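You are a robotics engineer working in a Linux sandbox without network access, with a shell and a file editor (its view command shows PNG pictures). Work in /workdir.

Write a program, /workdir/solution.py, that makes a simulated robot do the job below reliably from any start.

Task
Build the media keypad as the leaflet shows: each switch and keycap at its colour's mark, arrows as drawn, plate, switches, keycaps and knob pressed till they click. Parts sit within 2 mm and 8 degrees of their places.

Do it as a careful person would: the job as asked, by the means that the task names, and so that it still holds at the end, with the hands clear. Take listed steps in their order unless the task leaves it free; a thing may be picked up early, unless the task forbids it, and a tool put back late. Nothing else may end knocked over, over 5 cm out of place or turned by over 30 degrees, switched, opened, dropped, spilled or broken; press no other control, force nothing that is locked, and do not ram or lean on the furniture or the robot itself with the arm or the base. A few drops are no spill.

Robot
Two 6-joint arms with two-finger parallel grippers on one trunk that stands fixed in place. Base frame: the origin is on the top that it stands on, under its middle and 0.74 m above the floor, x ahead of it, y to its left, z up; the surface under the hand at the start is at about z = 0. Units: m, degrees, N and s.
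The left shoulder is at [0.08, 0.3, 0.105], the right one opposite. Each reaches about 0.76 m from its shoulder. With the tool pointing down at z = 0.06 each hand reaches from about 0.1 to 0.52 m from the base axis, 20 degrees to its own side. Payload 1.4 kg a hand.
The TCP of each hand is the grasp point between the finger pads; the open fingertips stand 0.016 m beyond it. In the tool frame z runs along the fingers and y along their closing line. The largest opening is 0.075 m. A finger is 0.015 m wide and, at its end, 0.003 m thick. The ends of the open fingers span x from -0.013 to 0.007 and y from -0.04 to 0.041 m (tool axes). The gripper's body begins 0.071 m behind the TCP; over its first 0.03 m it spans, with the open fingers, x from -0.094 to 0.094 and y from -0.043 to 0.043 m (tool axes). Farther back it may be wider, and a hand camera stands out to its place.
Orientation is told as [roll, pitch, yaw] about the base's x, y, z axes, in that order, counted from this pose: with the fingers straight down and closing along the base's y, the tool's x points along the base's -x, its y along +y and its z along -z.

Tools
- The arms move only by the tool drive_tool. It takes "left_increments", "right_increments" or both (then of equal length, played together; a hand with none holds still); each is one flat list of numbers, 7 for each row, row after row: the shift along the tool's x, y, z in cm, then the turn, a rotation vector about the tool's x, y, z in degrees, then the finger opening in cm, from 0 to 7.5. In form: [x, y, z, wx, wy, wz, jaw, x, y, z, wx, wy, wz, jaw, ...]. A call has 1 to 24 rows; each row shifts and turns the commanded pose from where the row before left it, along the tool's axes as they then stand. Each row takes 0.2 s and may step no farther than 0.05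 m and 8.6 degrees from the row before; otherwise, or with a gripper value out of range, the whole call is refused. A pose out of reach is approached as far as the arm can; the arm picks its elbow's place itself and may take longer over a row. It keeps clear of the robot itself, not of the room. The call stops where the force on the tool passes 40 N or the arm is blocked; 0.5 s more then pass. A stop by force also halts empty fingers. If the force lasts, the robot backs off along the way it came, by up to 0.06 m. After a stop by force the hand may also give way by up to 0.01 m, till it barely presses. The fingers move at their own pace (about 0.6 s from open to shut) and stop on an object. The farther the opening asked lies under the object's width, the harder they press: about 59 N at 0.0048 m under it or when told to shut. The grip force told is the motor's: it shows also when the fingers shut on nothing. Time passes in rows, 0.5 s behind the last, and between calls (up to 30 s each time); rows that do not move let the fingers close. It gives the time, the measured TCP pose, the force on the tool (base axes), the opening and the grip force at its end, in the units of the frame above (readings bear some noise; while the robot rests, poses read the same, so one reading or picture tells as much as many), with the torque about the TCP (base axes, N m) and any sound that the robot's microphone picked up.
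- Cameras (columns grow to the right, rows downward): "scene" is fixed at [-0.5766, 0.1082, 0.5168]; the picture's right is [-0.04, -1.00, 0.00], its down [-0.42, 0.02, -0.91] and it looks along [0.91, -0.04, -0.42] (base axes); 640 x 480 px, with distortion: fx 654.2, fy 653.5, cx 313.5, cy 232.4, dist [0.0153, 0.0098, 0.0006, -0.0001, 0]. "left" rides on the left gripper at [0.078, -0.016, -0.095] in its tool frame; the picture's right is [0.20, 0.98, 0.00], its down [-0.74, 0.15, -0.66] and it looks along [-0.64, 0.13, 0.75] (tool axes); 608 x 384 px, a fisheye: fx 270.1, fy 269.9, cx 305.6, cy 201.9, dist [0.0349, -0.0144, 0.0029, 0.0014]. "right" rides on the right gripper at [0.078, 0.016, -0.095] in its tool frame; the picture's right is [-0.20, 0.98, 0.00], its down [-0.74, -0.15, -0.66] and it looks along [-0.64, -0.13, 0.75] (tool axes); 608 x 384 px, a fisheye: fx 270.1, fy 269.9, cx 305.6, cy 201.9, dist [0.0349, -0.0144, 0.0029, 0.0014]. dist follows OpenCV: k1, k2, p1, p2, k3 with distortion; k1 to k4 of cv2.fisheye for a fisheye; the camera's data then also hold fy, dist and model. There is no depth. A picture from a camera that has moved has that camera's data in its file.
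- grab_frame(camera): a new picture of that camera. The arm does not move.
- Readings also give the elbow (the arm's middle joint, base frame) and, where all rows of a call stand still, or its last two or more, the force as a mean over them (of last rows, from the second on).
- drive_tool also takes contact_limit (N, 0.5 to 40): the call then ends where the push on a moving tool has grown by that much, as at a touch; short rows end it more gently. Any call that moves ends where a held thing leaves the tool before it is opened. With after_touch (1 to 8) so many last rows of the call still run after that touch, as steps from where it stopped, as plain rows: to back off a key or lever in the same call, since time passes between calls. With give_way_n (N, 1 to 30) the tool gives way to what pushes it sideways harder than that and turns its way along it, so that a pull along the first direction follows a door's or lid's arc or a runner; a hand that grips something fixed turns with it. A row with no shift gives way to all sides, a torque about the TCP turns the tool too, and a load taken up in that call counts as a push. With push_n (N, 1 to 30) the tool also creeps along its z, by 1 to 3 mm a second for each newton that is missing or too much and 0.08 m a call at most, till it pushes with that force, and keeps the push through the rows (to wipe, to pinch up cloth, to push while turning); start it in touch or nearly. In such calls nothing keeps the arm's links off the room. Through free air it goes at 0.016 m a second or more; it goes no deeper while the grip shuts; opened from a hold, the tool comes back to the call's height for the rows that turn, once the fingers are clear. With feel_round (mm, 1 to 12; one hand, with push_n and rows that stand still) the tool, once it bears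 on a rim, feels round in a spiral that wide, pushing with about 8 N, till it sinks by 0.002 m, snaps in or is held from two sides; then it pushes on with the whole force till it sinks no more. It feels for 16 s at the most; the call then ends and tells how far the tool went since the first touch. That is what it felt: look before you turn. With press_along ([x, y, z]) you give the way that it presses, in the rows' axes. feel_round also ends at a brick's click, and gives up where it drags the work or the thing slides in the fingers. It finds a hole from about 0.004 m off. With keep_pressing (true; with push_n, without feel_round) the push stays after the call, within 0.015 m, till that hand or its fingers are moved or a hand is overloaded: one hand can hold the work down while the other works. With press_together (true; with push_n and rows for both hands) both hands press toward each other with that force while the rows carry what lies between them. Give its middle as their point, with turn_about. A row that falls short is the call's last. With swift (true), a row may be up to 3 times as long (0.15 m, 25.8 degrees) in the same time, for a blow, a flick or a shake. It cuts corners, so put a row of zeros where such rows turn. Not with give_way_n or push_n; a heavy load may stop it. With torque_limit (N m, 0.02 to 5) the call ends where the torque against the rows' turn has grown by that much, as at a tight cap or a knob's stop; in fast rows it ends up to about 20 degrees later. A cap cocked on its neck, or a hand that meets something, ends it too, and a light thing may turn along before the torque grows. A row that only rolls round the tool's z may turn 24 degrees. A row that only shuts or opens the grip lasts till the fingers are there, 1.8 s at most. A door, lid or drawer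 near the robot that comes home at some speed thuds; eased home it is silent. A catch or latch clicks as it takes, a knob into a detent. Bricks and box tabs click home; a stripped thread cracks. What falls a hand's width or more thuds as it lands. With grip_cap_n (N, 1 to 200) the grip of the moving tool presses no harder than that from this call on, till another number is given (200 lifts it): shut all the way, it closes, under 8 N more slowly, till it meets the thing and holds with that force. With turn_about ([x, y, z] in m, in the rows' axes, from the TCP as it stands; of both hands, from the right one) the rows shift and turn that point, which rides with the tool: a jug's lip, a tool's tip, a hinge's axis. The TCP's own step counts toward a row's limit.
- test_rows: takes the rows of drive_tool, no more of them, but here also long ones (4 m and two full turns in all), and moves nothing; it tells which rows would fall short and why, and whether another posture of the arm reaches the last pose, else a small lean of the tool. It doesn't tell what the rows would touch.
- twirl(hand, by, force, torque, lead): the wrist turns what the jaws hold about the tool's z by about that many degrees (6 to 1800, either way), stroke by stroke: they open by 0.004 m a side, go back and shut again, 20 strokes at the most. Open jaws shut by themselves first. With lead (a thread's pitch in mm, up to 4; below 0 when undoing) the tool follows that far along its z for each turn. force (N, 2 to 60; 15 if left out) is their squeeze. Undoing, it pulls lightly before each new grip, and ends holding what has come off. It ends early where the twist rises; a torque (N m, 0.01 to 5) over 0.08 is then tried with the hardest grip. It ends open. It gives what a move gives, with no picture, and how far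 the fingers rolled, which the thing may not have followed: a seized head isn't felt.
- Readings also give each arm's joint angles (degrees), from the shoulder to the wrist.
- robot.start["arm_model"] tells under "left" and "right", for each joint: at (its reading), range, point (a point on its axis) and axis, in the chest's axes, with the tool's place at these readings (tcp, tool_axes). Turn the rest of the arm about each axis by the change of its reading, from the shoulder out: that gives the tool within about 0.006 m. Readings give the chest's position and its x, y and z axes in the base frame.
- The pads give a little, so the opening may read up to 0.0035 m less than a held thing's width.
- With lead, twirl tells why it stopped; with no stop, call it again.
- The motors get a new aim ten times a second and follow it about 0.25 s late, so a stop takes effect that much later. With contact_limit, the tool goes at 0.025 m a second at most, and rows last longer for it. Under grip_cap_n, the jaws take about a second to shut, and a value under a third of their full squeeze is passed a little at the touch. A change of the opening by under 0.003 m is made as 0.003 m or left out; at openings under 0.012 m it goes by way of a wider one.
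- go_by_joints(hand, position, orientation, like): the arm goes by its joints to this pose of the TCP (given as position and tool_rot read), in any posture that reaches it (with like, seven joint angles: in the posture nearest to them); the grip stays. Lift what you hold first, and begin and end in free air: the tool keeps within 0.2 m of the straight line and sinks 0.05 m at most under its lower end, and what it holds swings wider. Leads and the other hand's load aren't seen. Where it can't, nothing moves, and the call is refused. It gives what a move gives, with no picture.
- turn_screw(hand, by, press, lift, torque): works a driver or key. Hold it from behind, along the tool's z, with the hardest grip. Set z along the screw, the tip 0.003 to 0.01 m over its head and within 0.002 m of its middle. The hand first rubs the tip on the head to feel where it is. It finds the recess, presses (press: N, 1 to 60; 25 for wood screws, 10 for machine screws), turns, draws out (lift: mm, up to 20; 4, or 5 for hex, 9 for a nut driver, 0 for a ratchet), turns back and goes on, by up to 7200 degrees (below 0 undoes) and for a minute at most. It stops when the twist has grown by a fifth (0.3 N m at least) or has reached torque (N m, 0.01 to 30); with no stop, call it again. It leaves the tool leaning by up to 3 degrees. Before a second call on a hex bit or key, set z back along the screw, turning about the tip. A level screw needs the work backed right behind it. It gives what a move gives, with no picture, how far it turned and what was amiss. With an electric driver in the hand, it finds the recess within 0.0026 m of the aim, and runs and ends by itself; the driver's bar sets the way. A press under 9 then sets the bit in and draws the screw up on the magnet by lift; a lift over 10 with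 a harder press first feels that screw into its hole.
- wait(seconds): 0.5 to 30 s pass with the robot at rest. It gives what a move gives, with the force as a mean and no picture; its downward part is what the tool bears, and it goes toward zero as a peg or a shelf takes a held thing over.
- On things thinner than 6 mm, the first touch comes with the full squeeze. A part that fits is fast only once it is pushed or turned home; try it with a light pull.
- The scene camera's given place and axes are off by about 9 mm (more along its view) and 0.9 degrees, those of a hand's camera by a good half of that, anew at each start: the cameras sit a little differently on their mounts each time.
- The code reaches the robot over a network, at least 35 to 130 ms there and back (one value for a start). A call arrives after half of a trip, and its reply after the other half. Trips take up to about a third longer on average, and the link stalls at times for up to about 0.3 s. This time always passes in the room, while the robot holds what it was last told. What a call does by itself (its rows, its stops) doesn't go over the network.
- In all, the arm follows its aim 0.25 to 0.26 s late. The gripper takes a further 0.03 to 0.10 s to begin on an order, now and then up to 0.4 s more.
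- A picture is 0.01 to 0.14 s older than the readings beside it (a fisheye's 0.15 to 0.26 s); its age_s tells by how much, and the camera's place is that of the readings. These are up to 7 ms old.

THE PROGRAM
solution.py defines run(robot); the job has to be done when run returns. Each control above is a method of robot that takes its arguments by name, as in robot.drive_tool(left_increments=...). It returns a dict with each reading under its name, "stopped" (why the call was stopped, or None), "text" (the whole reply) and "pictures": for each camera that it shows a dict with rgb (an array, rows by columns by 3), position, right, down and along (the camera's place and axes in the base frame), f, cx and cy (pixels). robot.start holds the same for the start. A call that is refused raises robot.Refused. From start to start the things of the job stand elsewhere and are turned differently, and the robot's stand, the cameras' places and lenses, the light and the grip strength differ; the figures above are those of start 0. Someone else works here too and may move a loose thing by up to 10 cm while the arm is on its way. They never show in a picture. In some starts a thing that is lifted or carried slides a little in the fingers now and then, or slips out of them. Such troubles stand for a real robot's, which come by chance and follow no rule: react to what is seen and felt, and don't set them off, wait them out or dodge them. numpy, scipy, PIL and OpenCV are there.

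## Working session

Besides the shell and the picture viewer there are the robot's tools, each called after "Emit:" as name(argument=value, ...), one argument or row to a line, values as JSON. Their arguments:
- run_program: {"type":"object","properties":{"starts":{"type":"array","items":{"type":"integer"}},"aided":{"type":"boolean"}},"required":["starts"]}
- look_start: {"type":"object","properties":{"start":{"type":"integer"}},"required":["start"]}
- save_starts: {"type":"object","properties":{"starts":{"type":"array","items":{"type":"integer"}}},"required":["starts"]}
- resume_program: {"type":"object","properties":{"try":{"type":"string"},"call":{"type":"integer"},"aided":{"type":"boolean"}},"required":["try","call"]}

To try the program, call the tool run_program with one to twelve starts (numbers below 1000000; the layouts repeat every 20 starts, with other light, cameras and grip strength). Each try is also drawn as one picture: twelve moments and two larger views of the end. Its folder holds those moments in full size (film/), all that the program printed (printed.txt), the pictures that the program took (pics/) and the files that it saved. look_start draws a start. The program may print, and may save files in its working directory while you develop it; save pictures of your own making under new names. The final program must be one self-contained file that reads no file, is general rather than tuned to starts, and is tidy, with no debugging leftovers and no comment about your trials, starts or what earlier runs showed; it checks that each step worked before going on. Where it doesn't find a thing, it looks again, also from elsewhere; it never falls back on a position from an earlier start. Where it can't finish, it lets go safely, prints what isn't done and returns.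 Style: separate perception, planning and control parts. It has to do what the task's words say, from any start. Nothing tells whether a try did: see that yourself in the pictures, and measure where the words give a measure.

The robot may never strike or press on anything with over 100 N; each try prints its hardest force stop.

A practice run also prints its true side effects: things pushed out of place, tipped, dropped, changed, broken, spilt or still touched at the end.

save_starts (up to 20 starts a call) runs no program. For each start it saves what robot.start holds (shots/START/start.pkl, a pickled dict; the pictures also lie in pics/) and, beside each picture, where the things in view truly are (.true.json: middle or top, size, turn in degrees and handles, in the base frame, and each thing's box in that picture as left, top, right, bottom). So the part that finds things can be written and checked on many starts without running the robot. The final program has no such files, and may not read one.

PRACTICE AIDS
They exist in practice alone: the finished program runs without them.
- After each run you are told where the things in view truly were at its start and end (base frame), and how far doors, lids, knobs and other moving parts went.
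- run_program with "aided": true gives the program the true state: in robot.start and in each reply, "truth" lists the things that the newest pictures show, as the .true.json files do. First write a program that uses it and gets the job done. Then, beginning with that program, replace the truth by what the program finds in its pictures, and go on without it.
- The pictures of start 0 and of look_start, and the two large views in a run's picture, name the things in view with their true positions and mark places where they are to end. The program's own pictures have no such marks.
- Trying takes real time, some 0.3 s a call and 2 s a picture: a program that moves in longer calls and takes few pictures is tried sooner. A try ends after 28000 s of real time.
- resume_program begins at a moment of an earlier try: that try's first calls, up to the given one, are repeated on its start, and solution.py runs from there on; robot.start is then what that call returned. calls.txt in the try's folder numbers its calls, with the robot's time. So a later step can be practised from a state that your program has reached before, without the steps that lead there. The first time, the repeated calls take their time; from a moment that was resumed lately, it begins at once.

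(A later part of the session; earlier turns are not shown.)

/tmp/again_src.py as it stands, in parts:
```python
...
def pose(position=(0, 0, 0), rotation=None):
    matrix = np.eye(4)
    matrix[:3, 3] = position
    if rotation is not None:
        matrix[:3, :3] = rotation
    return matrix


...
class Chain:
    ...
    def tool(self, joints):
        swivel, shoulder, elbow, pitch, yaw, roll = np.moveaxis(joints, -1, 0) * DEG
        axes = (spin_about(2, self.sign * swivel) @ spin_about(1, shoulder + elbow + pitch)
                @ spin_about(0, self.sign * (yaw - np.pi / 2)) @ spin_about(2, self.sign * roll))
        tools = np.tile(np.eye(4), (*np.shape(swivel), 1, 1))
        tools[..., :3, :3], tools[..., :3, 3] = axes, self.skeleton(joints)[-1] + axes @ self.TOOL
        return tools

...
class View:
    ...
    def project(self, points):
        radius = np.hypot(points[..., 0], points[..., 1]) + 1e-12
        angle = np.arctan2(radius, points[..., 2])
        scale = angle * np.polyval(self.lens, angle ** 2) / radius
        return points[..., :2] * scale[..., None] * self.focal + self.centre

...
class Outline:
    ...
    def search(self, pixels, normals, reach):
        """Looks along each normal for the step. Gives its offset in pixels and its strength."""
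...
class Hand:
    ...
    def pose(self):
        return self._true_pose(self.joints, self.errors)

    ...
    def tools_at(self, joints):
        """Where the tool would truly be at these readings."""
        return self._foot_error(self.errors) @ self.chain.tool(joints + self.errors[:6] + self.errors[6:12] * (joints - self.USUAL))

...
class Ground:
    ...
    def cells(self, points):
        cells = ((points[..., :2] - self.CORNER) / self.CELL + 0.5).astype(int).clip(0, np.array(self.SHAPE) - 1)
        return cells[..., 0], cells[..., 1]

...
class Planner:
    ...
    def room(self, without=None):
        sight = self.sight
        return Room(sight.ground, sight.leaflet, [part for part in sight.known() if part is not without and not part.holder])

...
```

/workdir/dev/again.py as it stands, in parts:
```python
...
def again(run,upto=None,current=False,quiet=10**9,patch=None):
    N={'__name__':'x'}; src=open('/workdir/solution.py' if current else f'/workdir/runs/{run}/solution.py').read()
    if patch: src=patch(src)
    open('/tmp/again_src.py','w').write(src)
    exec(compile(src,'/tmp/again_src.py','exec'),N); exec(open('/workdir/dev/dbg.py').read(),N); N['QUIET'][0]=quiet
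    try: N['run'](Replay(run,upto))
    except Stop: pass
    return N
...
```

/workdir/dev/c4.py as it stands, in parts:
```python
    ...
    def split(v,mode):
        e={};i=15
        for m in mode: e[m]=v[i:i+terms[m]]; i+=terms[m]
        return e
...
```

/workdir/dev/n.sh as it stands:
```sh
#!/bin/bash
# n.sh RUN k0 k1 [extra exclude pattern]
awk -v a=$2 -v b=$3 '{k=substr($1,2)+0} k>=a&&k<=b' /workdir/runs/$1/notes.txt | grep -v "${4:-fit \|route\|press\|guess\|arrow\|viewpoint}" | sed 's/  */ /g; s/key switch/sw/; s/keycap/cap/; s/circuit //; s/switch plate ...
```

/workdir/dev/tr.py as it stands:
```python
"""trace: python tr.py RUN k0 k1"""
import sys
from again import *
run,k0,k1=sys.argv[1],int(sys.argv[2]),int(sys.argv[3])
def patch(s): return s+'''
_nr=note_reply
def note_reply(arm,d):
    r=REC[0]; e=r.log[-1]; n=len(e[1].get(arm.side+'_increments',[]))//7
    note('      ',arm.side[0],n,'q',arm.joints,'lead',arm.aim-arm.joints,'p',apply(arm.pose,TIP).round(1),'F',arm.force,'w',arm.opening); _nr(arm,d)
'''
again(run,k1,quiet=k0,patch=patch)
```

View /workdir/v/a.png

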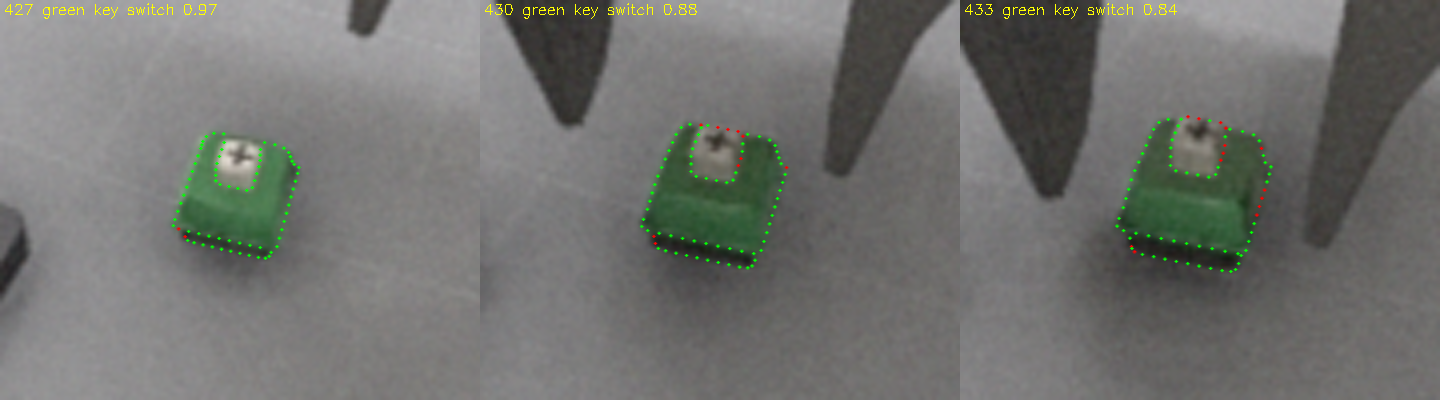

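```bash
cd /workdir; cat > dev/st.py <<'E'
"""statistics of grips and insertions: python st.py 018"""
import sys,re,glob,numpy as np,collections
np.set_printoptions(suppress=True,precision=1,linewidth=200)
def kind(s): return 'sw' if 'key switch' in s else 'cap' if 'keycap' in s else 'plate' if 'plate' in s else 'board' if 'board' in s else 'knob'
H=collections.defaultdict(list); T=collections.defaultdict(list); N=collections.defaultdict(list); S=collections.defaultdict(list)
vec=lambda s:[np.array(x.split(),float) for x in re.findall(r'\[([^\[\]]*)\]',s)[1:]]
for f in sorted(sum((glob.glob(f'/workdir/runs/{r}_start*/notes.txt') for r in sys.argv[1:]),[])):
    tries=[]
    for l in open(f):
        if ' HELD ' in l: H[kind(l)].append(vec(l)[0])
        if ' TRY ' in l: tries.append((vec(l)[0],vec(l)[1],'True' in l))
        if ' SEATED ' in l:
            k=kind(l); N[k].append(len(tries)); S[k].append(vec(l)[0])
            T[k]+=[(i==len(tries)-1,*t) for i,t in enumerate(tries)]; tries=[]
        if ' HITCH ' in l or 'STOPOVER' in l: tries=[]
for k in H:
    a=np.array(H[k]); print(k,'held mean',a.mean(0),'sd',a.std(0),'z range',a[:,2].min(),a[:,2].max())
    print('   tries',sorted(collections.Counter(N[k]).items()),'seated sd',np.std(S[k],0))
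    for last in (True,False):
        a=np.array([t[2] for t in T[k] if t[0]==last]); o=np.array([t[1] for t in T[k] if t[0]==last])
        if len(a): print('   last' if last else '   miss',len(a),'z pct',np.percentile(a[:,2],[0,10,50,90,100]),'xy-offset rms',np.sqrt(((a[:,:2]-o)**2).mean(0)))
E
python dev/st.py 018; cd dev; OMP_NUM_THREADS=1 python tr.py 018_start42 238 296 | grep -v "guess\|arrow\|fit.*cap\|fit.*knob\| 1 q" | sed 's/  */ /g; s/q \[[^]]*\]//; s/key switch/sw/' | cut -c1-150
```

```text
board held mean [ 0.   0.  -0.3  0.1  0.1  0.1] sd [0.6 0.4 0.5 0.5 0.6 0.4] z range -1.3 0.6
   tries [(1, 12)] seated sd [0.8 0.7 0.7 0.9 0.4 0.2]
   last 12 z pct [0.3 0.3 1.4 2.7 3.2] xy-offset rms [1. 1.]
plate held mean [ 0.2 -0.  -0.3 -0.  -0.1  0. ] sd [0.5 0.1 0.7 0.4 0.2 0.2] z range -1.5 1.3
   tries [(1, 10), (5, 1), (10, 1)] seated sd [1.6 0.5 0.5 0.6 0.2 0.1]
   last 12 z pct [0.8 1.3 2.1 2.7 3. ] xy-offset rms [0.9 0.5]
   miss 13 z pct [6.9 7.  7.5 7.8 7.9] xy-offset rms [1.2 1.8]
sw held mean [-0.7  0.   0.2 -0.1 -1.5 -0. ] sd [0.9 0.3 0.8 1.4 1.9 0.8] z range -2.0 2.0
   tries [(1, 22), (2, 8), (3, 4), (4, 1), (5, 2), (6, 4), (42, 1)] seated sd [0.4 0.5 0.8 0.7 0.8 0.6]
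   last 42 z pct [-1.5 -0.8  0.1  1.7  2.5] xy-offset rms [0.5 0.6]
   miss 88 z pct [0.9 2.3 3.1 3.7 4.6] xy-offset rms [1.  0.9]
cap held mean [ 0.3 -0.  -0.4  0.1  1.6 -0. ] sd [0.6 0.1 0.8 0.8 1.5 0.5] z range -3.1 1.2
   tries [(1, 39), (14, 1)] seated sd [0.8 0.3 1.  0.6 1.1 0.6]
   last 40 z pct [-3.2 -0.3  0.5  1.2  2.8] xy-offset rms [0.8 0.4]
   miss 13 z pct [1.7 1.8 2.8 3.  3.1] xy-offset rms [1.2 1. ]
knob held mean [-0.  -0.1 -0.4  0.2 -1.6 -0.2] sd [0.4 0.2 0.7 0.8 0.9 0.2] z range -2.0 0.4
   tries [(1, 8)] seated sd [0.6 0.4 1.4 0.9 1.2 0.6]
   last 8 z pct [0.7 1.1 2.2 3.1 3.2] xy-offset rms [1.  0.7]
[238 312] fit yellow sw len 131 sup 0.73 like 1.00 m 2.8
[238 312] fit keypad case len 992 sup 0.90 like 0.93 m 2.3
[239 314] l 2  lead [ 0.2 0.24 0.26 -0.14 0.49 0.34] p [302.6 171.5 35.1] F [-0.3 0.8 1. ] w 14.3
[241 314] fit yellow sw len 115 sup 0.61 like 0.97 m 3.5
[241 314] fit keypad case len 984 sup 0.91 like 0.93 m 1.9
[242 316] l 3  lead [ 0.06 0.03 0.16 0.23 -0.18 0.19] p [305.1 171.9 35.2] F [-0.2 -0.6 1.1] w 14.3
[243 317] l 3  lead [-0.01 -0.08 0.2 -0.17 -0.2 -0. ] p [303.8 171.5 34.4] F [ 1.4 0.8 -0.3] w 14.3
[244 318] l 3  lead [ 0.05 -0.07 0.17 0.02 -0.19 -0.02] p [303.9 171.5 34.4] F [ 0.8 0.7 -0.7] w 14.3
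[245 320] l 6  lead [ 0.33 1.23 0.69 -0.67 0.78 -0.11] p [302.4 169.9 31.4] F [-4.1 4.7 6.3] w 14.3
[245 320] TRY yellow sw [0. 0.] False [ 1.3 -1.6 4.5 -2.1 -0.7 -0. ] F [-4.1 4.7 6.3]
[248 322] fit yellow sw len 131 sup 0.59 like 0.96 m 3.3
[248 322] fit yellow sw len 112 sup 0.74 like 0.87 m 38.9
[248 322] fit keypad case len 983 sup 0.89 like 0.91 m 2.2
[248 322] leg yellow sw left cost 6.06 0.0 tilt 37.28 to [303.9 170.02 14.59] SEAT
[249 324] l 5  lead [-0.03 0.07 -0.44 0.03 0.37 -0.19] p [299.9 171.2 75.5] F [ 0.9 -0.3 -1.1] w 14.3
[249 324] route left [ 58.18 -10.14 136.14 49.5 124.65 -101.14] worst 0.0 ends [0. 0.] bend [ 10.4 -6.53 -13.22 1.93 2.06 2.33]
[250 329] l 24  lead [ 20.07 9.31 9.43 3.68 34.28 -97.35] p [267.5 139.9 90.6] F [-0.7 1.7 -1.6] w 14.3
[251 334] l 19  lead [ 0.29 -0.02 0.27 0.28 0.46 -0.1 ] p [300.6 170.7 76.2] F [ 1.1 1. -0.2] w 14.3
[253 335] fit yellow sw len 98 sup 0.74 like 0.88 m 16.7
[253 335] fit keypad case len 1178 sup 0.94 like 0.95 m 8.2
[253 335] fit yellow sw len 122 sup 0.79 like 0.75 m 14.3
[253 335] fit purple sw len 98 sup 0.90 like 1.00 m 2.2
[254 336] l 2  lead [ 0.01 0.15 0.46 -0.44 0.62 -0.6 ] p [298.9 169.6 60.7] F [1.7 0.3 1. ] w 14.3
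[256 337] fit yellow sw len 120 sup 0.82 like 0.77 m 28.8
[256 337] fit keypad case len 1260 sup 0.94 like 0.94 m 2.6
[257 338] l 2  lead [-0.08 0.55 0.05 -0.06 0.46 -0.43] p [298.8 170.3 49.8] F [0.7 0.7 0.7] w 14.3
[259 339] fit yellow sw len 120 sup 0.88 like 0.75 m 19.1
[259 339] fit keypad case len 1372 sup 0.94 like 0.94 m 1.3
[262 341] fit yellow sw len 119 sup 0.83 like 0.75 m 13.3
[262 341] fit keypad case len 1364 sup 0.93 like 0.93 m 2.1
[263 342] l 3  lead [-0.17 -0.09 -0.16 -0.12 0.06 -0.21] p [300.3 168.7 50.6] F [-0.9 1.7 0.4] w 14.3
[264 344] l 3  lead [-0.06 -0.14 -0.09 -0.14 -0.02 -0.11] p [300.3 169.2 50.9] F [0. 0.8 0.8] w 14.3
[265 345] l 5  lead [-0.09 0.49 -0.08 -0.2 -0.11 -0.08] p [299.2 171.8 41.9] F [-0.1 0.4 -0.7] w 14.3
[265 345] TRY yellow sw [0. 0.] True [-2.9 0.2 -1.4 0.2 2.1 -0.2] F [-0.1 0.4 -0.7]
[266 347] l 4  lead [-0.07 0.53 1.15 0.3 -3.56 -0.26] p [295.2 171.9 34.8] F [-0.5 -2. 6.4] w 14.3
[266 347] press 6.0 [-0.5 -2. 6.4] 0
[267 348] l 3  lead [-0.27 1.46 1.9 0.34 -8.26 -0.54] p [294.3 172.1 34. ] F [-0.9 0.3 11.9] w 14.3
[267 348] press 9.7 [-0.9 0.3 11.9] 0
[268 349] l 3  lead [ -0.01 2.35 2.33 0.44 -11.05 -0.27] p [293.6 172.8 33.3] F [ 0.2 -0.3 15.4] w 14.3
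[268 349] press 13.4 [ 0.2 -0.3 15.4] 0
[269 350] l 3  lead [ -0.28 2.54 2.9 0.38 -13.64 -0.79] p [291.1 173. 30.4] F [ 0.4 -1.2 16.4] w 14.3
[269 350] press 17.1 [ 0.4 -1.2 16.4] 0
[270 351] l 3  lead [ -0.18 3.11 3.33 0.38 -16.77 -0.76] p [289.6 173.2 28.3] F [-0.1 -0.9 21.3] w 14.3
[270 351] press 20.8 [-0.1 -0.9 21.3] 0
[271 353] l 4  lead [-0.19 -0.07 0.18 -0.02 -1. -0.12] p [291.4 172.7 31.1] F [ 0. -0.7 1.1] w 14.3
[272 354] l 3  lead [-0.1 -0.61 -0.17 0.06 0.49 -0.04] p [299.7 168.2 51.5] F [ 0. -0.1 -1.6] w 14.3
[274 355] fit yellow sw len 119 sup 0.55 like 0.59 m 22.0
[274 355] fit yellow sw len 123 sup 0.65 like 0.93 m 110.9
[274 355] fit yellow sw len 125 sup 0.70 like 0.90 m 50.7
[274 355] fit keypad case len 1397 sup 0.92 like 0.94 m 2.2
[275 356] l 3  lead [-0.21 -0.14 -0.06 0.09 -0.24 -0.02] p [301.5 167.8 54.6] F [ 0.1 -0.1 0.1] w 14.3
[276 358] l 3  lead [-0.14 -0.1 -0.08 -0.2 -0.05 -0.03] p [300.7 168.6 54.1] F [-0.5 -1.1 0.2] w 14.3
[277 359] l 3  lead [-0.15 -0. -0.06 0.22 -0.03 -0.03] p [301.5 167.2 54.7] F [ 0.6 -0.5 0.6] w 14.3
[278 360] l 3  lead [-0.17 0.04 -0.14 0.11 -0.08 0.01] p [301.2 168. 54.6] F [-0.2 1.3 0.1] w 14.3
[279 361] l 3  lead [-0.12 0.05 -0.14 0. 0.12 0.08] p [300.7 168. 54. ] F [-0.2 0.3 -1. ] w 14.3
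[280 362] l 3  lead [-0.05 0.15 -0.1 0.06 0.1 -0.12] p [301. 167.5 54.6] F [-0.3 1.3 -0.3] w 14.3
[281 364] l 3  lead [-0.12 0.05 -0.12 -0.15 0.06 -0.01] p [300.6 168.3 54.1] F [0. 0.7 1.2] w 14.3
[282 365] l 3  lead [-0.06 0.05 -0.12 0.08 0.07 0.07] p [301. 167.6 54.1] F [-0.4 0.1 -0.9] w 14.3
[283 367] l 7  lead [-0.34 0.01 -0.13 -0.02 -0.02 -0.5 ] p [298.9 172. 39.9] F [-1.3 0.3 0. ] w 14.3
[283 367] TRY yellow sw [0. 0.] True [-3.7 -0.2 -3.5 0. 3.1 0.3] F [-1.3 0.3 0. ]
[284 368] l 4  lead [-0.2 0.57 1.01 -0.11 -2.77 -0.66] p [292.3 171.8 30.6] F [ 1.1 -0.2 4.3] w 14.3
[284 368] press 6.0 [ 1.1 -0.2 4.3] 0
[285 370] l 3  lead [-0.01 1.63 1.82 -0.11 -7.68 -0.48] p [291.3 172.3 29.4] F [0.6 0.4 9.9] w 14.3
[285 370] press 9.7 [0.6 0.4 9.9] 0
[286 371] l 3  lead [ -0.19 2.06 2.37 -0.03 -11.07 -1.09] p [290.8 172.5 29. ] F [ 0.6 1.1 15.6] w 14.3
[286 371] press 13.4 [ 0.6 1.1 15.6] 0
[287 372] l 3  lead [ 0.01 2.64 2.96 -0.25 -13.88 -1.2 ] p [290.6 173.1 28.6] F [ 0.5 0.9 18.9] w 14.3
[287 372] press 17.1 [ 0.5 0.9 18.9] 0
[288 373] l 3  lead [ 0.05 3.15 3.38 -0.4 -16.73 -1.08] p [290. 173.9 27.4] F [-0.1 -0.1 21. ] w 14.3
[288 373] press 20.8 [-0.1 -0.1 21. ] 0
[289 375] l 4  lead [-0.17 0.51 -0.32 0.82 -1.2 -0.08] p [292.7 173.2 31.1] F [-0.4 0.7 0.2] w 14.3
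[292 378] l 5  lead [ 0.11 -0.38 -0.68 0.47 -0.09 0.03] p [294.1 169.3 69.6] F [ 0.1 0. -1.6] w 23.3
[294 379] fit keypad case len 1321 sup 0.87 like 0.94 m 0.6
[294 379] fit purple sw len 102 sup 0.91 like 1.00 m 1.7
Trying again: the yellow sw does not stand in its seat.
[294 379] HITCH the yellow sw does not stand in its seat
[294 379] leg yellow sw left cost 107.21 106.53 tilt 0.0 to [304.1 170.67 14.58] SEAT
[295 381] route left [ 20.46 11.51 106.04 67.94 89.06 46.22] worst 1.68 ends [0. 1.68] bend [ -9.9 0.52 -17.31 -0.52 -3.81 -3.56]
[296 387] l 24  lead [-2.1 2.24 0.56 0.97 -6.47 32.61] p [302.2 203.7 61.1] F [-2.7 0.4 -1.1] w 29.3
cpu 30 calls 297
```

```bash
cd /workdir/dev; export OMP_NUM_THREADS=1; cat > ag2.py <<'E'
"""last fit of a part at each k: python ag2.py RUN name k..."""
import sys
from again import *
run,name,ks=sys.argv[1],sys.argv[2],list(map(int,sys.argv[3:]))
N=again(run,max(ks)); ims=[]
for k in ks:
    mine=[f for f in N['FITS'] if f[0]==k and name in f[1]]
    if not mine: continue
    v=mine[-1][2]; u,w=v.project(N['apply'](mine[-1][3].pose,[0,0,8])).astype(int).clip(0,(607,383))
    for dots in (0,1):
        im=N['show'](v,[mine[-1][3]] if dots else [],4,(u-40,w-40,u+40,w+40)); cv2.putText(im,f'{k} {mine[-1][3].support:.2f}',(3,14),0,.5,(0,255,255),1); ims.append(im)
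N['tile'](ims,'/workdir/v/a.png',4)
E
python ag2.py 018_start42 "yellow key" 232 241 248 253 262 274 | tail -1
```

```text
cpu 25 calls 275
```

View /workdir/v/a.png

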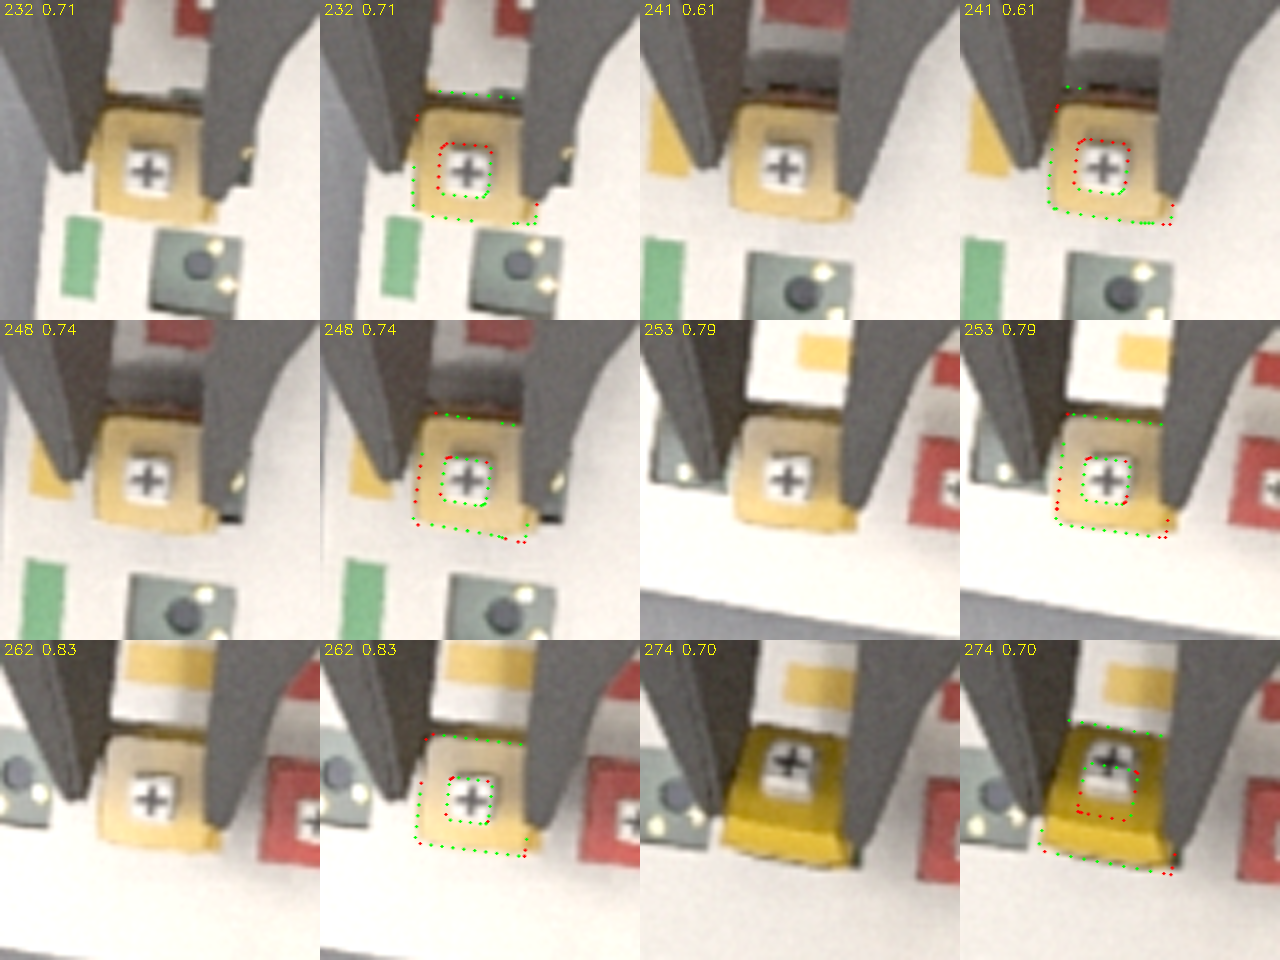

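```bash
cd /workdir; dev/n.sh 018_start42 638 1250 "fit \|route\|guess\|arrow\|viewpoint\|press" | cut -c1-110 | head -36; grep -c TRY runs/018_start*/notes.txt | tr '\n' ' '
```

```text
[638 882] HELD green sw 13.2 [ 0.8 -0.2 -2. 0.2 -0.7 0.1]
[638 882] leg green sw right cost 8.97 0.0 tilt 44.27 to [314. 149.27 14.43] SEAT
[656 905] TRY green sw [0. 0.] False [-0.5 0.3 4.4 -0.2 0.4 0.2] F [ 0.3 -0.2 1.8]
[659 906] leg green sw right cost 11.39 0.0 tilt 42.69 to [313.89 149.42 14.43] SEAT
[673 922] TRY green sw [0. 0.] False [ 0.4 -0.4 4.4 -0.6 0. -0.2] F [-2. -3.6 2.3]
[676 924] leg green sw right cost 9.2 0.0 tilt 34.91 to [313.83 149.48 14.43] SEAT
[680 928] leg green sw right cost 8.2 0.0 tilt 40.95 to [313.75 149.46 14.43] SEAT
[698 948] TRY green sw [0. 0.] False [ 0.1 -0.7 3.7 -0.5 0.1 -0.2] F [ 0.2 -0.8 3.2]
[704 955] TRY green sw [0. 0.] False [ 0.1 -0.1 3.2 -0.4 0.4 -0.2] F [-0.7 -1.6 1.5]
[719 970] TRY green sw [0.9 0. ] False [-1.1 0.1 3.5 0. -0.2 -0. ] F [-0.8 -2. 2.3]
[727 980] TRY green sw [0. 0.9] False [-0.4 -0. 3.2 0. -0.4 -0.1] F [-1.4 -2.5 1.4]
[741 997] TRY green sw [-0.9 0. ] False [-0. 2.2 4.6 0.2 -0.6 0.1] F [-1.4 -1.4 1.9]
[744 998] leg green sw right cost 12.54 0.0 tilt 53.07 to [313.6 149.51 14.43] SEAT
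[765 1019] TRY green sw [0. 0.] False [-0.1 -0.9 3.3 -0.7 -0.1 0.1] F [-2.4 -3.4 1.5]
[773 1028] TRY green sw [0. 0.] False [ 0.7 -0.5 3.1 -0.3 -0.1 -0.2] F [-2.7 -2.2 1.7]
[788 1044] TRY green sw [0.9 0. ] False [-1. 0.2 3. -0.5 -0. -0. ] F [-3.5 -3.8 1.8]
[803 1058] TRY green sw [0. 0.9] False [ 0.2 -1.3 3. 0.1 -0.3 0.1] F [-1. -1.9 2.7]
[817 1075] TRY green sw [-0.9 0. ] False [ 0.1 0.4 2.9 -0.5 -0.8 -0.1] F [ 1.9 -0.4 2.6]
[835 1093] TRY green sw [-0. -0.9] False [ 0.3 -0.7 3.3 -0.9 0.2 0. ] F [-0.6 -0.8 2.9]
[847 1105] TRY green sw [1.4 0. ] False [-1.8 1.2 4.1 0.6 0.4 0.1] F [-3.9 -2.2 1.6]
[853 1108] leg green sw right cost 13.21 0.0 tilt 53.84 to [313.5 149.86 14.43] SEAT
[875 1132] TRY green sw [0. 0.] False [-0.3 -0.6 3.7 -0.1 0.1 0.1] F [-0.3 -1. 1.5]
[883 1141] TRY green sw [0. 0.] False [-0.1 0. 3.2 -0.6 0.1 -0.2] F [-2.8 -2.1 2.7]
[901 1159] TRY green sw [0.9 0. ] False [-1.4 0.4 3.2 0. 0.3 -0.1] F [ 0.2 -0.4 3.6]
[911 1170] TRY green sw [0. 0.9] False [-0.2 0. 3.2 0.1 -0.2 0.2] F [-1.2 -2.4 1.7]
[929 1193] TRY green sw [-0.9 0. ] False [ 0.2 -0. 3.4 -0.2 -0.6 0. ] F [-2.4 -1.4 1.8]
[935 1199] TRY green sw [-0. -0.9] False [ 0.5 -0. 3. -0.7 -0.3 -0. ] F [-1.7 -2.5 1.5]
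[941 1203] leg green sw right cost 9.27 0.0 tilt 40.97 to [313.28 149.98 14.43] SEAT
[956 1220] TRY green sw [0. 0.] False [-0.7 1.3 3.3 0.1 0.1 -0. ] F [-2.9 -2.3 0.8]
[962 1226] TRY green sw [0. 0.] False [-0.2 0.5 3.5 -0.3 -0. -0.1] F [1.1 0. 3.3]
[965 1228] leg green sw right cost 13.52 0.0 tilt 54.52 to [313.47 149.59 14.43] SEAT
[969 1233] leg green sw right cost 12.99 0.0 tilt 54.02 to [313.55 149.59 14.43] SEAT
[986 1252] TRY green sw [0. 0.] False [ 0.1 -0.4 3.3 0.4 -0. -0. ] F [-4. -3.5 2.7]
[998 1266] TRY green sw [0. 0.] False [ 0.7 0.3 3.7 -0.5 -0.5 -0. ] F [-1.7 -2. 2.5]
[1007 1271] leg green sw right cost 13.16 0.0 tilt 54.31 to [313.52 149.74 14.43] SEAT
[1026 1293] TRY green sw [0. 0.] False [-0.6 0. 3.8 0.2 0.1 0.3] F [-1.1 -0.6 1.7]
runs/018_start40/notes.txt:16 runs/018_start41/notes.txt:22 runs/018_start42/notes.txt:65 runs/018_start43/notes.txt:12 runs/018_start45/notes.txt:14 runs/018_start46/notes.txt:5 runs/018_start47/notes.txt:16 runs/018_start48/notes.txt:15 runs/018_start49/notes.txt:27 runs/018_start51/notes.txt:26 runs/018_start52/notes.txt:13 runs/018_start53/notes.txt:9 
```

```bash
cd /workdir; cat dev/cal.py; cd dev; python cal.py 018; cd ..; dev/n.sh 018_start43 0 70 "route\|guess\|arrow\|viewpoint\|press" | cut -c1-120 | head -50
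```

```text
"""final calibration and FOUND errors: python cal.py 018"""
import re,glob,sys,numpy as np
np.set_printoptions(suppress=True,precision=0)
for d in sorted(glob.glob(f'/workdir/runs/{sys.argv[1]}_start*')):
    E=[];M=[]
    for line in open(d+'/notes.txt'):
        m=re.search(r'FOUND.*?\[(.*?)\] yaw.*true \[(.*?)\]',line)
        if m: E.append(np.array(m[1].split(),float)[:2]-np.array(m[2].split(),float)[:2])
        m=re.search(r'fit .* sup (\S+) like \S+ m (\S+)',line)
        if m and float(m[1])>.6: M.append(float(m[2]))
    print(d[-2:],'median err',np.median(E,0),'m50 %.1f m90 %.1f over40 %d of %d'%(*np.percentile(M,(50,90)),sum(np.array(M)>40),len(M)))
40 median err [-3. -0.] m50 2.9 m90 11.0 over40 3 of 298
41 median err [4. 1.] m50 2.1 m90 9.4 over40 3 of 269
42 median err [ 1. -2.] m50 2.6 m90 11.8 over40 3 of 658
43 median err [-22.  -2.] m50 3.1 m90 12.4 over40 5 of 253
45 median err [-5. -4.] m50 2.4 m90 12.8 over40 9 of 275
46 median err [-2.  4.] m50 3.7 m90 9.7 over40 0 of 114
47 median err [-6. -1.] m50 2.3 m90 7.5 over40 1 of 283
48 median err [3. 5.] m50 3.1 m90 16.5 over40 7 of 186
49 median err [ 5. -1.] m50 3.2 m90 12.4 over40 3 of 296
51 median err [11.  2.] m50 2.3 m90 8.2 over40 1 of 308
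52 median err [-8.  5.] m50 2.8 m90 9.9 over40 1 of 302
53 median err [-7. -0.] m50 3.4 m90 11.7 over40 1 of 293
[0 0] FOUND plate [513. 241.8 16.7] yaw -125 tilt 3 | true [507. 231. 16.] yaw -129 tilt 0
[8 10] fit plate len 416 sup 0.92 like 1.00 m 13.3
[8 10] FOUND case [284.7 228. 0. ] yaw -25 tilt 0 | true [298. 229. 12.] yaw -25 tilt 0
[11 14] fit case len 155 sup 0.94 like 0.97 m 5.6
[11 14] fit plate len 671 sup 0.79 like 1.00 m 26.5
[11 14] FOUND board [514.5 131.6 -0.1] yaw 38 tilt 1 | true [537. 144. 10.] yaw 40 tilt 0
[14 20] fit case len 193 sup 0.84 like 1.00 m 9.1
[20 31] fit case len 183 sup 0.90 like 1.00 m 0.7
[35 55] LEAFLET (array([499., -2.]), -42, 'centre', array([570., -66.])) 0.49 | true [604. -30. 133.] yaw -131 tilt 0
[35 55] leg board left cost 7.93 2.83 tilt 30.0 to [277.73 227.4 15.41] SEAT
[39 61] fit board len 614 sup 0.98 like 0.99 m 22.1
[39 61] fit plate len 468 sup 0.99 like 0.95 m 2.8
[42 63] fit board len 533 sup 0.99 like 1.00 m 1.9
[45 65] fit board len 428 sup 0.98 like 0.98 m 0.8
[46 66] GRIP board 10.7 [ 0.36 -0.88 0.36]
[49 68] fit board len 511 sup 0.97 like 0.98 m 1.4
[49 68] fit board len 511 sup 0.97 like 0.98 m 0.1
[49 68] fit plate len 408 sup 1.00 like 0.95 m 13.0
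[49 68] HELD board 10.7 [ 0.4 0.1 0.1 0.3 -0.1 0.1]
[49 68] leg board left cost 4.97 0.0 tilt 29.91 to [278.31 225.28 15.41] SEAT
[52 73] fit board len 516 sup 0.97 like 0.98 m 0.3
[52 73] fit case len 403 sup 0.89 like 0.90 m 3.1
[52 73] fit board len 516 sup 0.97 like 0.98 m 0.1
[52 73] FOUND red cap [155.3 187.9 3. ] yaw 43 tilt 0 | true [176. 186. 6.] yaw -136 tilt 0
[55 77] fit board len 506 sup 0.99 like 0.99 m 0.5
[55 77] fit case len 218 sup 0.71 like 0.95 m 6.9
[58 79] fit board len 511 sup 1.00 like 0.99 m 0.3
[67 91] TRY board [0. 0.] True [-0.4 -0.1 1.9 -1. 1.8 -0.4] F [-0.9 -0.8 2.7]
```

```bash
cd /workdir/dev; cat > cal2.py <<'E'
import sys,re
from again import *
run=sys.argv[1]
N=again(run,420); job=N['JOB'][0]; E=[]
for line in open(f'/workdir/runs/{run}/notes.txt'):
    m=re.search(r'^\[(\d+).*FOUND.*?\[(.*?)\] yaw.*true \[(.*?)\]',line)
    if m and 100<int(m[1])<600: E.append(np.array(m[2].split(),float)[:2]-np.array(m[3].split(),float)[:2])
off=np.r_[np.median(E,0),0]
np.set_printoptions(suppress=True,precision=1,linewidth=200)
for a in job.arms:
    q=np.array([(0,25,75,81,90,0),(45,30,80,70,90,0)],float)
    d=a.tools_at(q)[:,:3,3]-off-a.chain.tool(q)[:,:3,3]
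    print('R',run[-2:],a.side[0],'offs',a.errors[:6],'foot',a.errors[13:16]-off,np.degrees(a.errors[16:]),'tcp err',d[0],d[1],'off',off[:2])
E
export OMP_NUM_THREADS=1; ls ../runs | grep 018_ | xargs -P2 -I{} sh -c 'python cal2.py {} 2>&1 | grep "^R"' | sed 's/  */ /g'
```

```text
R 41 l offs [ 0.2 0.3 0.1 -1.5 1.2 0.9] foot [-5.1 0.1 1.6] [ 0.1 -0.2 -0. ] tcp err [0.7 1.2 0.1] [-0.6 -3.7 -0.9] off [4. 1.1]
R 41 r offs [-0.1 0.9 -0.2 -1.4 -0.5 0.2] foot [-3. -2.5 1.4] [-0.5 -0.9 -0. ] tcp err [ 1.5 -0.9 1.7] [-0.4 2.7 -2.4] off [4. 1.1]
R 40 l offs [-0.1 0.5 -0.8 1.9 -0.7 2.3] foot [ 1.3 3.1 -3.4] [ 0.2 -0.6 -0.1] tcp err [-3.9 -1.2 2. ] [-5. 2.9 0.1] off [-4.8 -0.4]
R 40 r offs [-0.6 0.6 0.2 4. -1.2 0.2] foot [11.4 -2.2 0.5] [-0.4 -0.5 -0.2] tcp err [-6.9 -2.4 3.4] [ -1.3 -15.2 0.5] off [-4.8 -0.4]
R 42 l offs [ 0.7 0.8 -0.3 -1.7 1.3 0.6] foot [-1.9 2.8 1.1] [ 0.1 -0.9 -0.3] tcp err [5.4 0.1 1.5] [ 1.1 -5.2 -0.3] off [-0.2 -2.8]
R 42 r offs [-0.1 0.8 0.2 -0.4 1.3 0.7] foot [1.8 2.9 3. ] [-0.3 -1. -0.2] tcp err [ 1. -1.4 3.5] [3.8 0.4 0.4] off [-0.2 -2.8]
R 43 l offs [ 0.6 0.8 -0.6 4.8 -0.9 -4.6] foot [42.2 0.9 -6.9] [ 0.2 -1. -0.3] tcp err [24.3 -3.5 1.3] [25.9 9. -1.6] off [-29.7 -2.2]
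R 43 r offs [-0.8 -0.2 -0.1 0.5 1. -0.2] foot [12. 3.8 -0.4] [-0.7 -0.2 -0.3] tcp err [ 9.9 -4. 2.7] [17.7 -3.4 -0.5] off [-29.7 -2.2]
R 45 l offs [ 0.2 2.5 -0.5 -1.5 -0.1 1.9] foot [2.2 8.5 5.2] [-0.6 -0.7 -0.1] tcp err [ 9.6 6.2 -4.2] [ 4.5 2.6 -3.6] off [-5.5 -4.3]
R 45 r offs [-0.4 1. -0.5 1.9 -0.2 2.3] foot [ 8.5 0.2 -2.5] [-0.2 -1.1 -0.1] tcp err [ 1.7 -0.1 1.4] [ 4. -4.4 -1.6] off [-5.5 -4.3]
R 46 l offs [-0.9 0.2 0.2 3.2 0.6 -1. ] foot [ 9.2 -4.5 -2.2] [ 0.3 -0.5 0.4] tcp err [-5.7 4.5 2.3] [ 5.4 12.2 0.2] off [-0.2 4.8]
R 46 r offs [ 1.5 0.1 -0.5 -3.9 1.4 1.7] foot [-8.9 -5.8 0.1] [-0.1 -0.3 0.5] tcp err [8.8 4.1 0.8] [-3.3 14.7 0.3] off [-0.2 4.8]
R 47 l offs [-0.1 0.8 0.2 0.2 -0.2 2. ] foot [4.4 2.2 1.3] [ 0.1 -0.9 -0. ] tcp err [1.3 0.2 1.5] [ 0.3 2. -0.8] off [-6.9 -1.2]
R 47 r offs [-0.3 0.6 0.4 1.3 -1.1 -1.2] foot [9.9 0.1 0.1] [-0.4 -1. -0.2] tcp err [1.1 0.4 1.6] [ 3.6 -5.5 -1.7] off [-6.9 -1.2]
R 48 l offs [-0.6 0.7 0.3 2.5 -0.2 -2.3] foot [-3.9 -3.6 -2.2] [-0.8 -0.6 0.3] tcp err [-16.3 4.6 -1.3] [-8.8 10.3 1. ] off [7.1 4.5]
R 48 r offs [ 0.4 1. 0.1 -2.5 -2. -2. ] foot [-10.3 -5.9 2.1] [ 0.2 -0.8 0.1] tcp err [-1.5 0.9 -1. ] [-10.9 6.5 -1.6] off [7.1 4.5]
R 51 l offs [-0.9 1.8 -0.5 -2.4 -1.4 -3.8] foot [-14.1 -2.3 1.6] [ 0.1 -1.6 0.4] tcp err [-4.2 4.4 1.1] [-2.1 -5.1 -2. ] off [10.6 1.8]
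R 51 r offs [-0.5 0.2 0.1 -1.4 -1.3 2. ] foot [-7.5 -1.1 -1.4] [ 0. 0.4 -0.2] tcp err [-0.9 0.2 -6.6] [-3.9 3.5 -5.9] off [10.6 1.8]
R 49 l offs [-0.2 0.7 -0.7 -3.2 -0.5 -2.5] foot [-13.8 0.3 0.2] [ 0.2 -0.9 -0.1] tcp err [1.9 0.9 2.6] [ -2.1 -11.7 0.1] off [ 4.1 -0.7]
R 49 r offs [-0.5 0.7 -0.1 1.4 -0.5 -3. ] foot [ 5.3 1.4 -1.3] [-0.3 -1. -0.5] tcp err [-0.9 -4.9 2.7] [ 5. -6.1 -0.6] off [ 4.1 -0.7]
R 52 l offs [ 0.1 -0. 0. 2.9 3.9 -0.4] foot [ 7.7 -5.8 -1.9] [-0. -0. -0.1] tcp err [-4. 4.7 1.7] [ 6.8 10. 1.5] off [-7.5 4.8]
R 52 r offs [-0. 0. 0. 0. -0. -0.] foot [ 7.5 -4.8 0. ] [0. 0. 0.] tcp err [ 7.5 -4.8 0. ] [ 7.5 -4.8 0. ] off [-7.5 4.8]
R 53 l offs [ 0.2 0.5 -0.4 5.3 -1.1 -2.3] foot [20.1 1.6 -5.6] [ 0.1 -0.6 0.1] tcp err [-0.2 -0.6 1.6] [ 4.1 14. -0. ] off [-6.1 -0.4]
R 53 r offs [-0.2 0.3 0.3 -1.4 0.1 0.6] foot [-7.9 -0.9 -1.4] [ 0. -1. -0.1] tcp err [-5.4 -2.3 0.8] [-5.6 1.6 -0.4] off [-6.1 -0.4]
```

```bash
cd /workdir; dev/n.sh 018_start43 95 330 "fit \|route\|guess\|arrow\|viewpoint\|press\|FOUND" | cut -c1-150 | head -30
```

```text
[97 125] leg plate left cost 11.25 3.7 tilt 30.0 to [277.83 225.18 17. ] SEAT
[112 144] GRIP plate 51.2 [-0.91 0.51 -0.19]
[115 147] HELD plate 51.2 [ 0.2 -0. -0.5 0.2 0.4 0.3]
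[115 147] leg plate left cost 7.18 0.0 tilt 29.64 to [278.91 225.14 17. ] SEAT
[118 153] HITCH the case does not lie as it did
[136 177] leg plate left cost 14.28 0.0 tilt 29.6 to [280.02 225.69 16.97] SEAT
[154 200] TRY plate [0. 0.] False [-0.8 0. 4.8 0. 1.1 0.2] F [ 1.4 -0.6 5. ]
[157 201] leg plate left cost 20.94 0.0 tilt 35.09 to [120. 120. 0.1] STOPOVER
[161 208] HITCH something lies where the part was to be set down
[161 208] leg plate left cost 22.78 0.0 tilt 35.15 to [ 20. 120. 0.1] STOPOVER
[165 218] HITCH something lies where the part was to be set down
[165 218] leg plate left cost 32.43 0.0 tilt 35.13 to [ 300. -110. 0.1] STOPOVER
[169 230] HITCH something lies where the part was to be set down
[169 230] leg plate left cost 32.48 0.0 tilt 35.06 to [ 250. -160. 0.1] STOPOVER
[171 240] TEXT None left hand out of reach, approached as far as the arm can: row 13 (row 13: the arm would meet the other arm; short by 0.009 m and 5
[172 240] HITCH the left arm was stopped on its way
[172 240] leg plate left cost 40.53 0.0 tilt 35.06 to [ 250. -160. 0.1] STOPOVER
[174 244] TEXT None the left forearm leant on something, up to 5 N
[183 253] leg plate right cost 17.97 0.0 tilt 0.0 to [290. -70. 0.1] STOPOVER
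[184 259] TEXT None the left forearm leant on something, up to 9 N
[188 263] HITCH the plate does not lie as it did
[188 263] leg plate right cost 21.91 1.97 tilt 30.0 to [310. -60. 0.1] STOPOVER
[199 274] GRIP plate 51.0 [ 0.48 -0.62 0.38]
[202 276] HELD plate 51.0 [ 0.2 -0. 0.1 -0. -0.4 -0. ]
[202 276] leg plate right cost 19.89 0.0 tilt 29.61 to [310. -60. 0.1] STOPOVER
[213 289] leg plate left cost 12.15 5.12 tilt 0.0 to [290.89 227.49 17.08] SEAT
[226 306] GRIP plate 51.0 [-0.16 -0.61 0.53]
[229 309] HELD plate 51.0 [ 0.7 -0.1 0.4 -0.1 -0.1 -0.1]
[229 309] leg plate left cost 7.0 0.0 tilt 0.1 to [290.84 227.43 17.09] SEAT
[243 327] TRY plate [0. 0.] True [-1.3 -0.6 2.2 -0.6 2. -0. ] F [-2.3 0.8 3.9]
```

```bash
cd /workdir/dev; export OMP_NUM_THREADS=1; cat > gm.py <<'E'
"""ground map of a replay: python gm.py RUN k [k...]"""
import sys
from again import *
def draw(N):
    job=N['JOB'][0]; g=job.sight.ground; room=job.planner.room()
    im=np.array([(90,90,90),(210,210,210),(0,0,200)],np.uint8)[g.labels]
    im[room.tops>0]=(0,160,0)
    for a in job.arms:
        for p,c in ((a.chain.foot,(255,0,0)),(a.pose[:3,3],(255,0,255))): cv2.circle(im,tuple(map(int,g.cells(p)[::-1])),6,c,2)
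    for p in job.parts:
        if p.holder: cv2.polylines(im,[cv2.convexHull(np.int32(g.cells(N['apply'](p.pose,p.points))[::-1]).T)],True,(255,0,255))
    l=job.sight.leaflet
    if l.frame is not None: cv2.polylines(im,[cv2.convexHull(np.int32(g.cells(N['apply'](l.frame,l.solid.vertices))[::-1]).T)],True,(0,255,255))
    return im[::-1,::-1][60:470,110:650]
if __name__=='__main__':
    ims=[draw(again(sys.argv[1],int(k))) for k in sys.argv[2:]]
    L=pickle.load(open(f'/workdir/runs/{sys.argv[1]}/rec.pkl','rb'))
    pics=[cv2.resize(cv2.imdecode(list(L[int(k)][2]['pictures'].values())[0]['rgb'],-1)[::-1,::-1,::-1],(540,341)) for k in sys.argv[2:]]
    cv2.imwrite('/workdir/v/a.png',np.vstack([np.hstack(ims),np.hstack(pics)]))
E
python gm.py 018_start43 161 169 | tail -1
```

```text
cpu 18 calls 170
```

View /workdir/v/a.png

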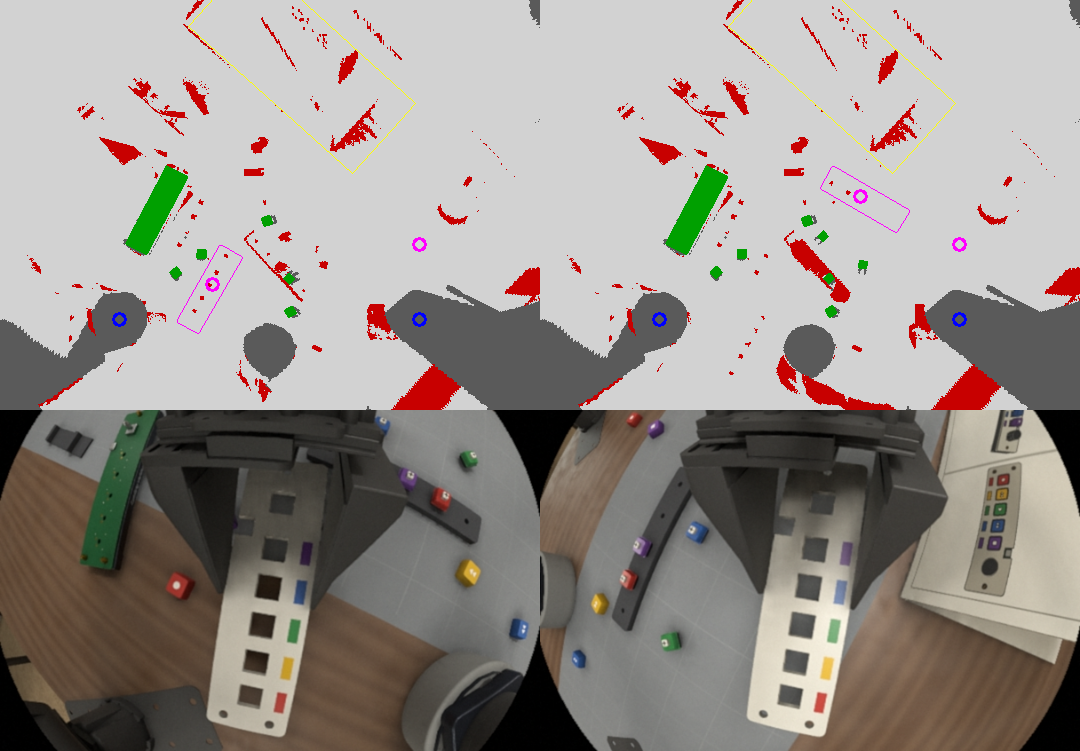

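```bash
cd /workdir; python - <<'E'
import glob,re,collections
D=collections.defaultdict(list)
for f in sorted(glob.glob('runs/018_start*/notes.txt')):
    n=0; tilt=None
    for l in open(f):
        if ' leg ' in l and 'SEAT' in l and n==0: tilt=float(re.search(r'tilt (\S+)',l)[1]); cost=float(re.search(r'cost (\S+)',l)[1])
        if ' TRY ' in l: n+=1
        if ' SEATED ' in l:
            k='sw' if 'key switch' in l else 'cap' if 'keycap' in l else 'other'
            D[k,round(tilt/15)*15].append(n); n=0
for k in sorted(D): print(k,sorted(D[k]))
E
grep -h " leg " runs/018_start*/notes.txt | grep -c STOPOVER; grep -h "cpu" runs/018_start*/printed.txt | tr '\n' ';'; cat dev/p1.py | head -40; cat truth.py
```

```text
('cap', 0) [1, 1, 1, 1, 1, 1, 1, 1, 1, 1, 1, 1, 1, 1, 1, 1, 1, 1, 1, 1, 1, 1, 1, 1, 1, 1, 1, 1, 1, 14]
('cap', 15) [1, 1, 1, 1, 1, 1, 1]
('cap', 30) [1, 1, 1]
('other', 0) [1, 1, 1, 1, 1, 1, 1, 1, 1, 1, 1, 1, 1, 1, 1, 5]
('other', 15) [1, 1, 1, 1, 1, 1, 1, 1, 1, 1, 1, 1]
('other', 30) [1, 1, 2, 10]
('sw', 0) [1, 1, 1, 1, 1, 1, 1, 1, 1, 1, 1, 1, 1, 1, 1, 1, 1, 1, 1, 1, 2, 2, 2, 2, 2, 2, 3, 3, 4, 6]
('sw', 15) [1, 2, 2, 3, 3, 5, 5, 6, 6, 6]
('sw', 30) [1]
('sw', 45) [49]
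32
cpu 67 calls 688;cpu 48 calls 687;cpu 128 calls 1726;cpu 50 calls 640;cpu 56 calls 685;cpu 28 calls 303;cpu 50 calls 640;cpu 39 calls 533;cpu 50 calls 781;cpu 54 calls 831;cpu 55 calls 591;cpu 73 calls 627;"""planner on the true layouts"""
import sys,pickle,os,time
sys.path.insert(0,'..'); from load import *
exec(source().replace('def run(robot)','def main(robot)')+open('hooks.py').read())
os.chdir('..'); from truth import things
L=[]
def note(*a):
    if a[0]=='leg': L.append(a)
class R: pass
for s in map(int,sys.argv[1:]):
    r=R(); r.start=pickle.load(open(f'shots/{s}/start.pkl','rb')); j=Job(r); T=things(s); t0=time.time()
    for p in j.parts:
        t=T.get(p.name)
        if not t: continue
        c=np.array(t['centre'])*1000; z=max(0,c[2]-p.points[:,2].max()/2); z=z*(z>1.5)
        f=turn(Z,t['yaw'])
        if t.get('tilt',0)>60: f=f@p.design.resting()[1]; z=0
        p.put(shift(c[0],c[1],z)@f,spread(1,1)); j.sight.table_points.append(c[:2])
    j.sight.ground.labels[:]=1
    if 'leaflet' in T:
        t=T['leaflet']; F=shift(*np.array(t['centre'])*1000)@turn(Z,t['yaw']); sz=np.array(t['size'])*500; m=(np.abs(apply(inverse(F),j.sight.ground.points)[...,:2])<sz[:2]).all(-1); j.sight.ground.labels[m]=3
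    o=[]
    for p in j.parts[1:]:
        if p.frame is None: continue
        leg=j.planner.leg(p,j.keypad); a=L[-1]
        o.append('%s%s:%s%.0f%s'%(p.name[0],p.name.split()[-1][0] if p.name.split()[-1]!='board' else 'b',a[2][0].upper(),a[4],'*' if a[-1]!='SEAT' else ''))
        j.sight.mount(p,shift(*p.design.seat))
    print(s,*o,'%.0fs'%(time.time()-t0),flush=True)
import json,glob
def things(s):
    d={}
    for f in sorted(glob.glob(f'shots/{s}/pics/*.true.json')):
        for t in json.load(open(f))['things']:
            d.setdefault(t['name'],t)
    return d
```

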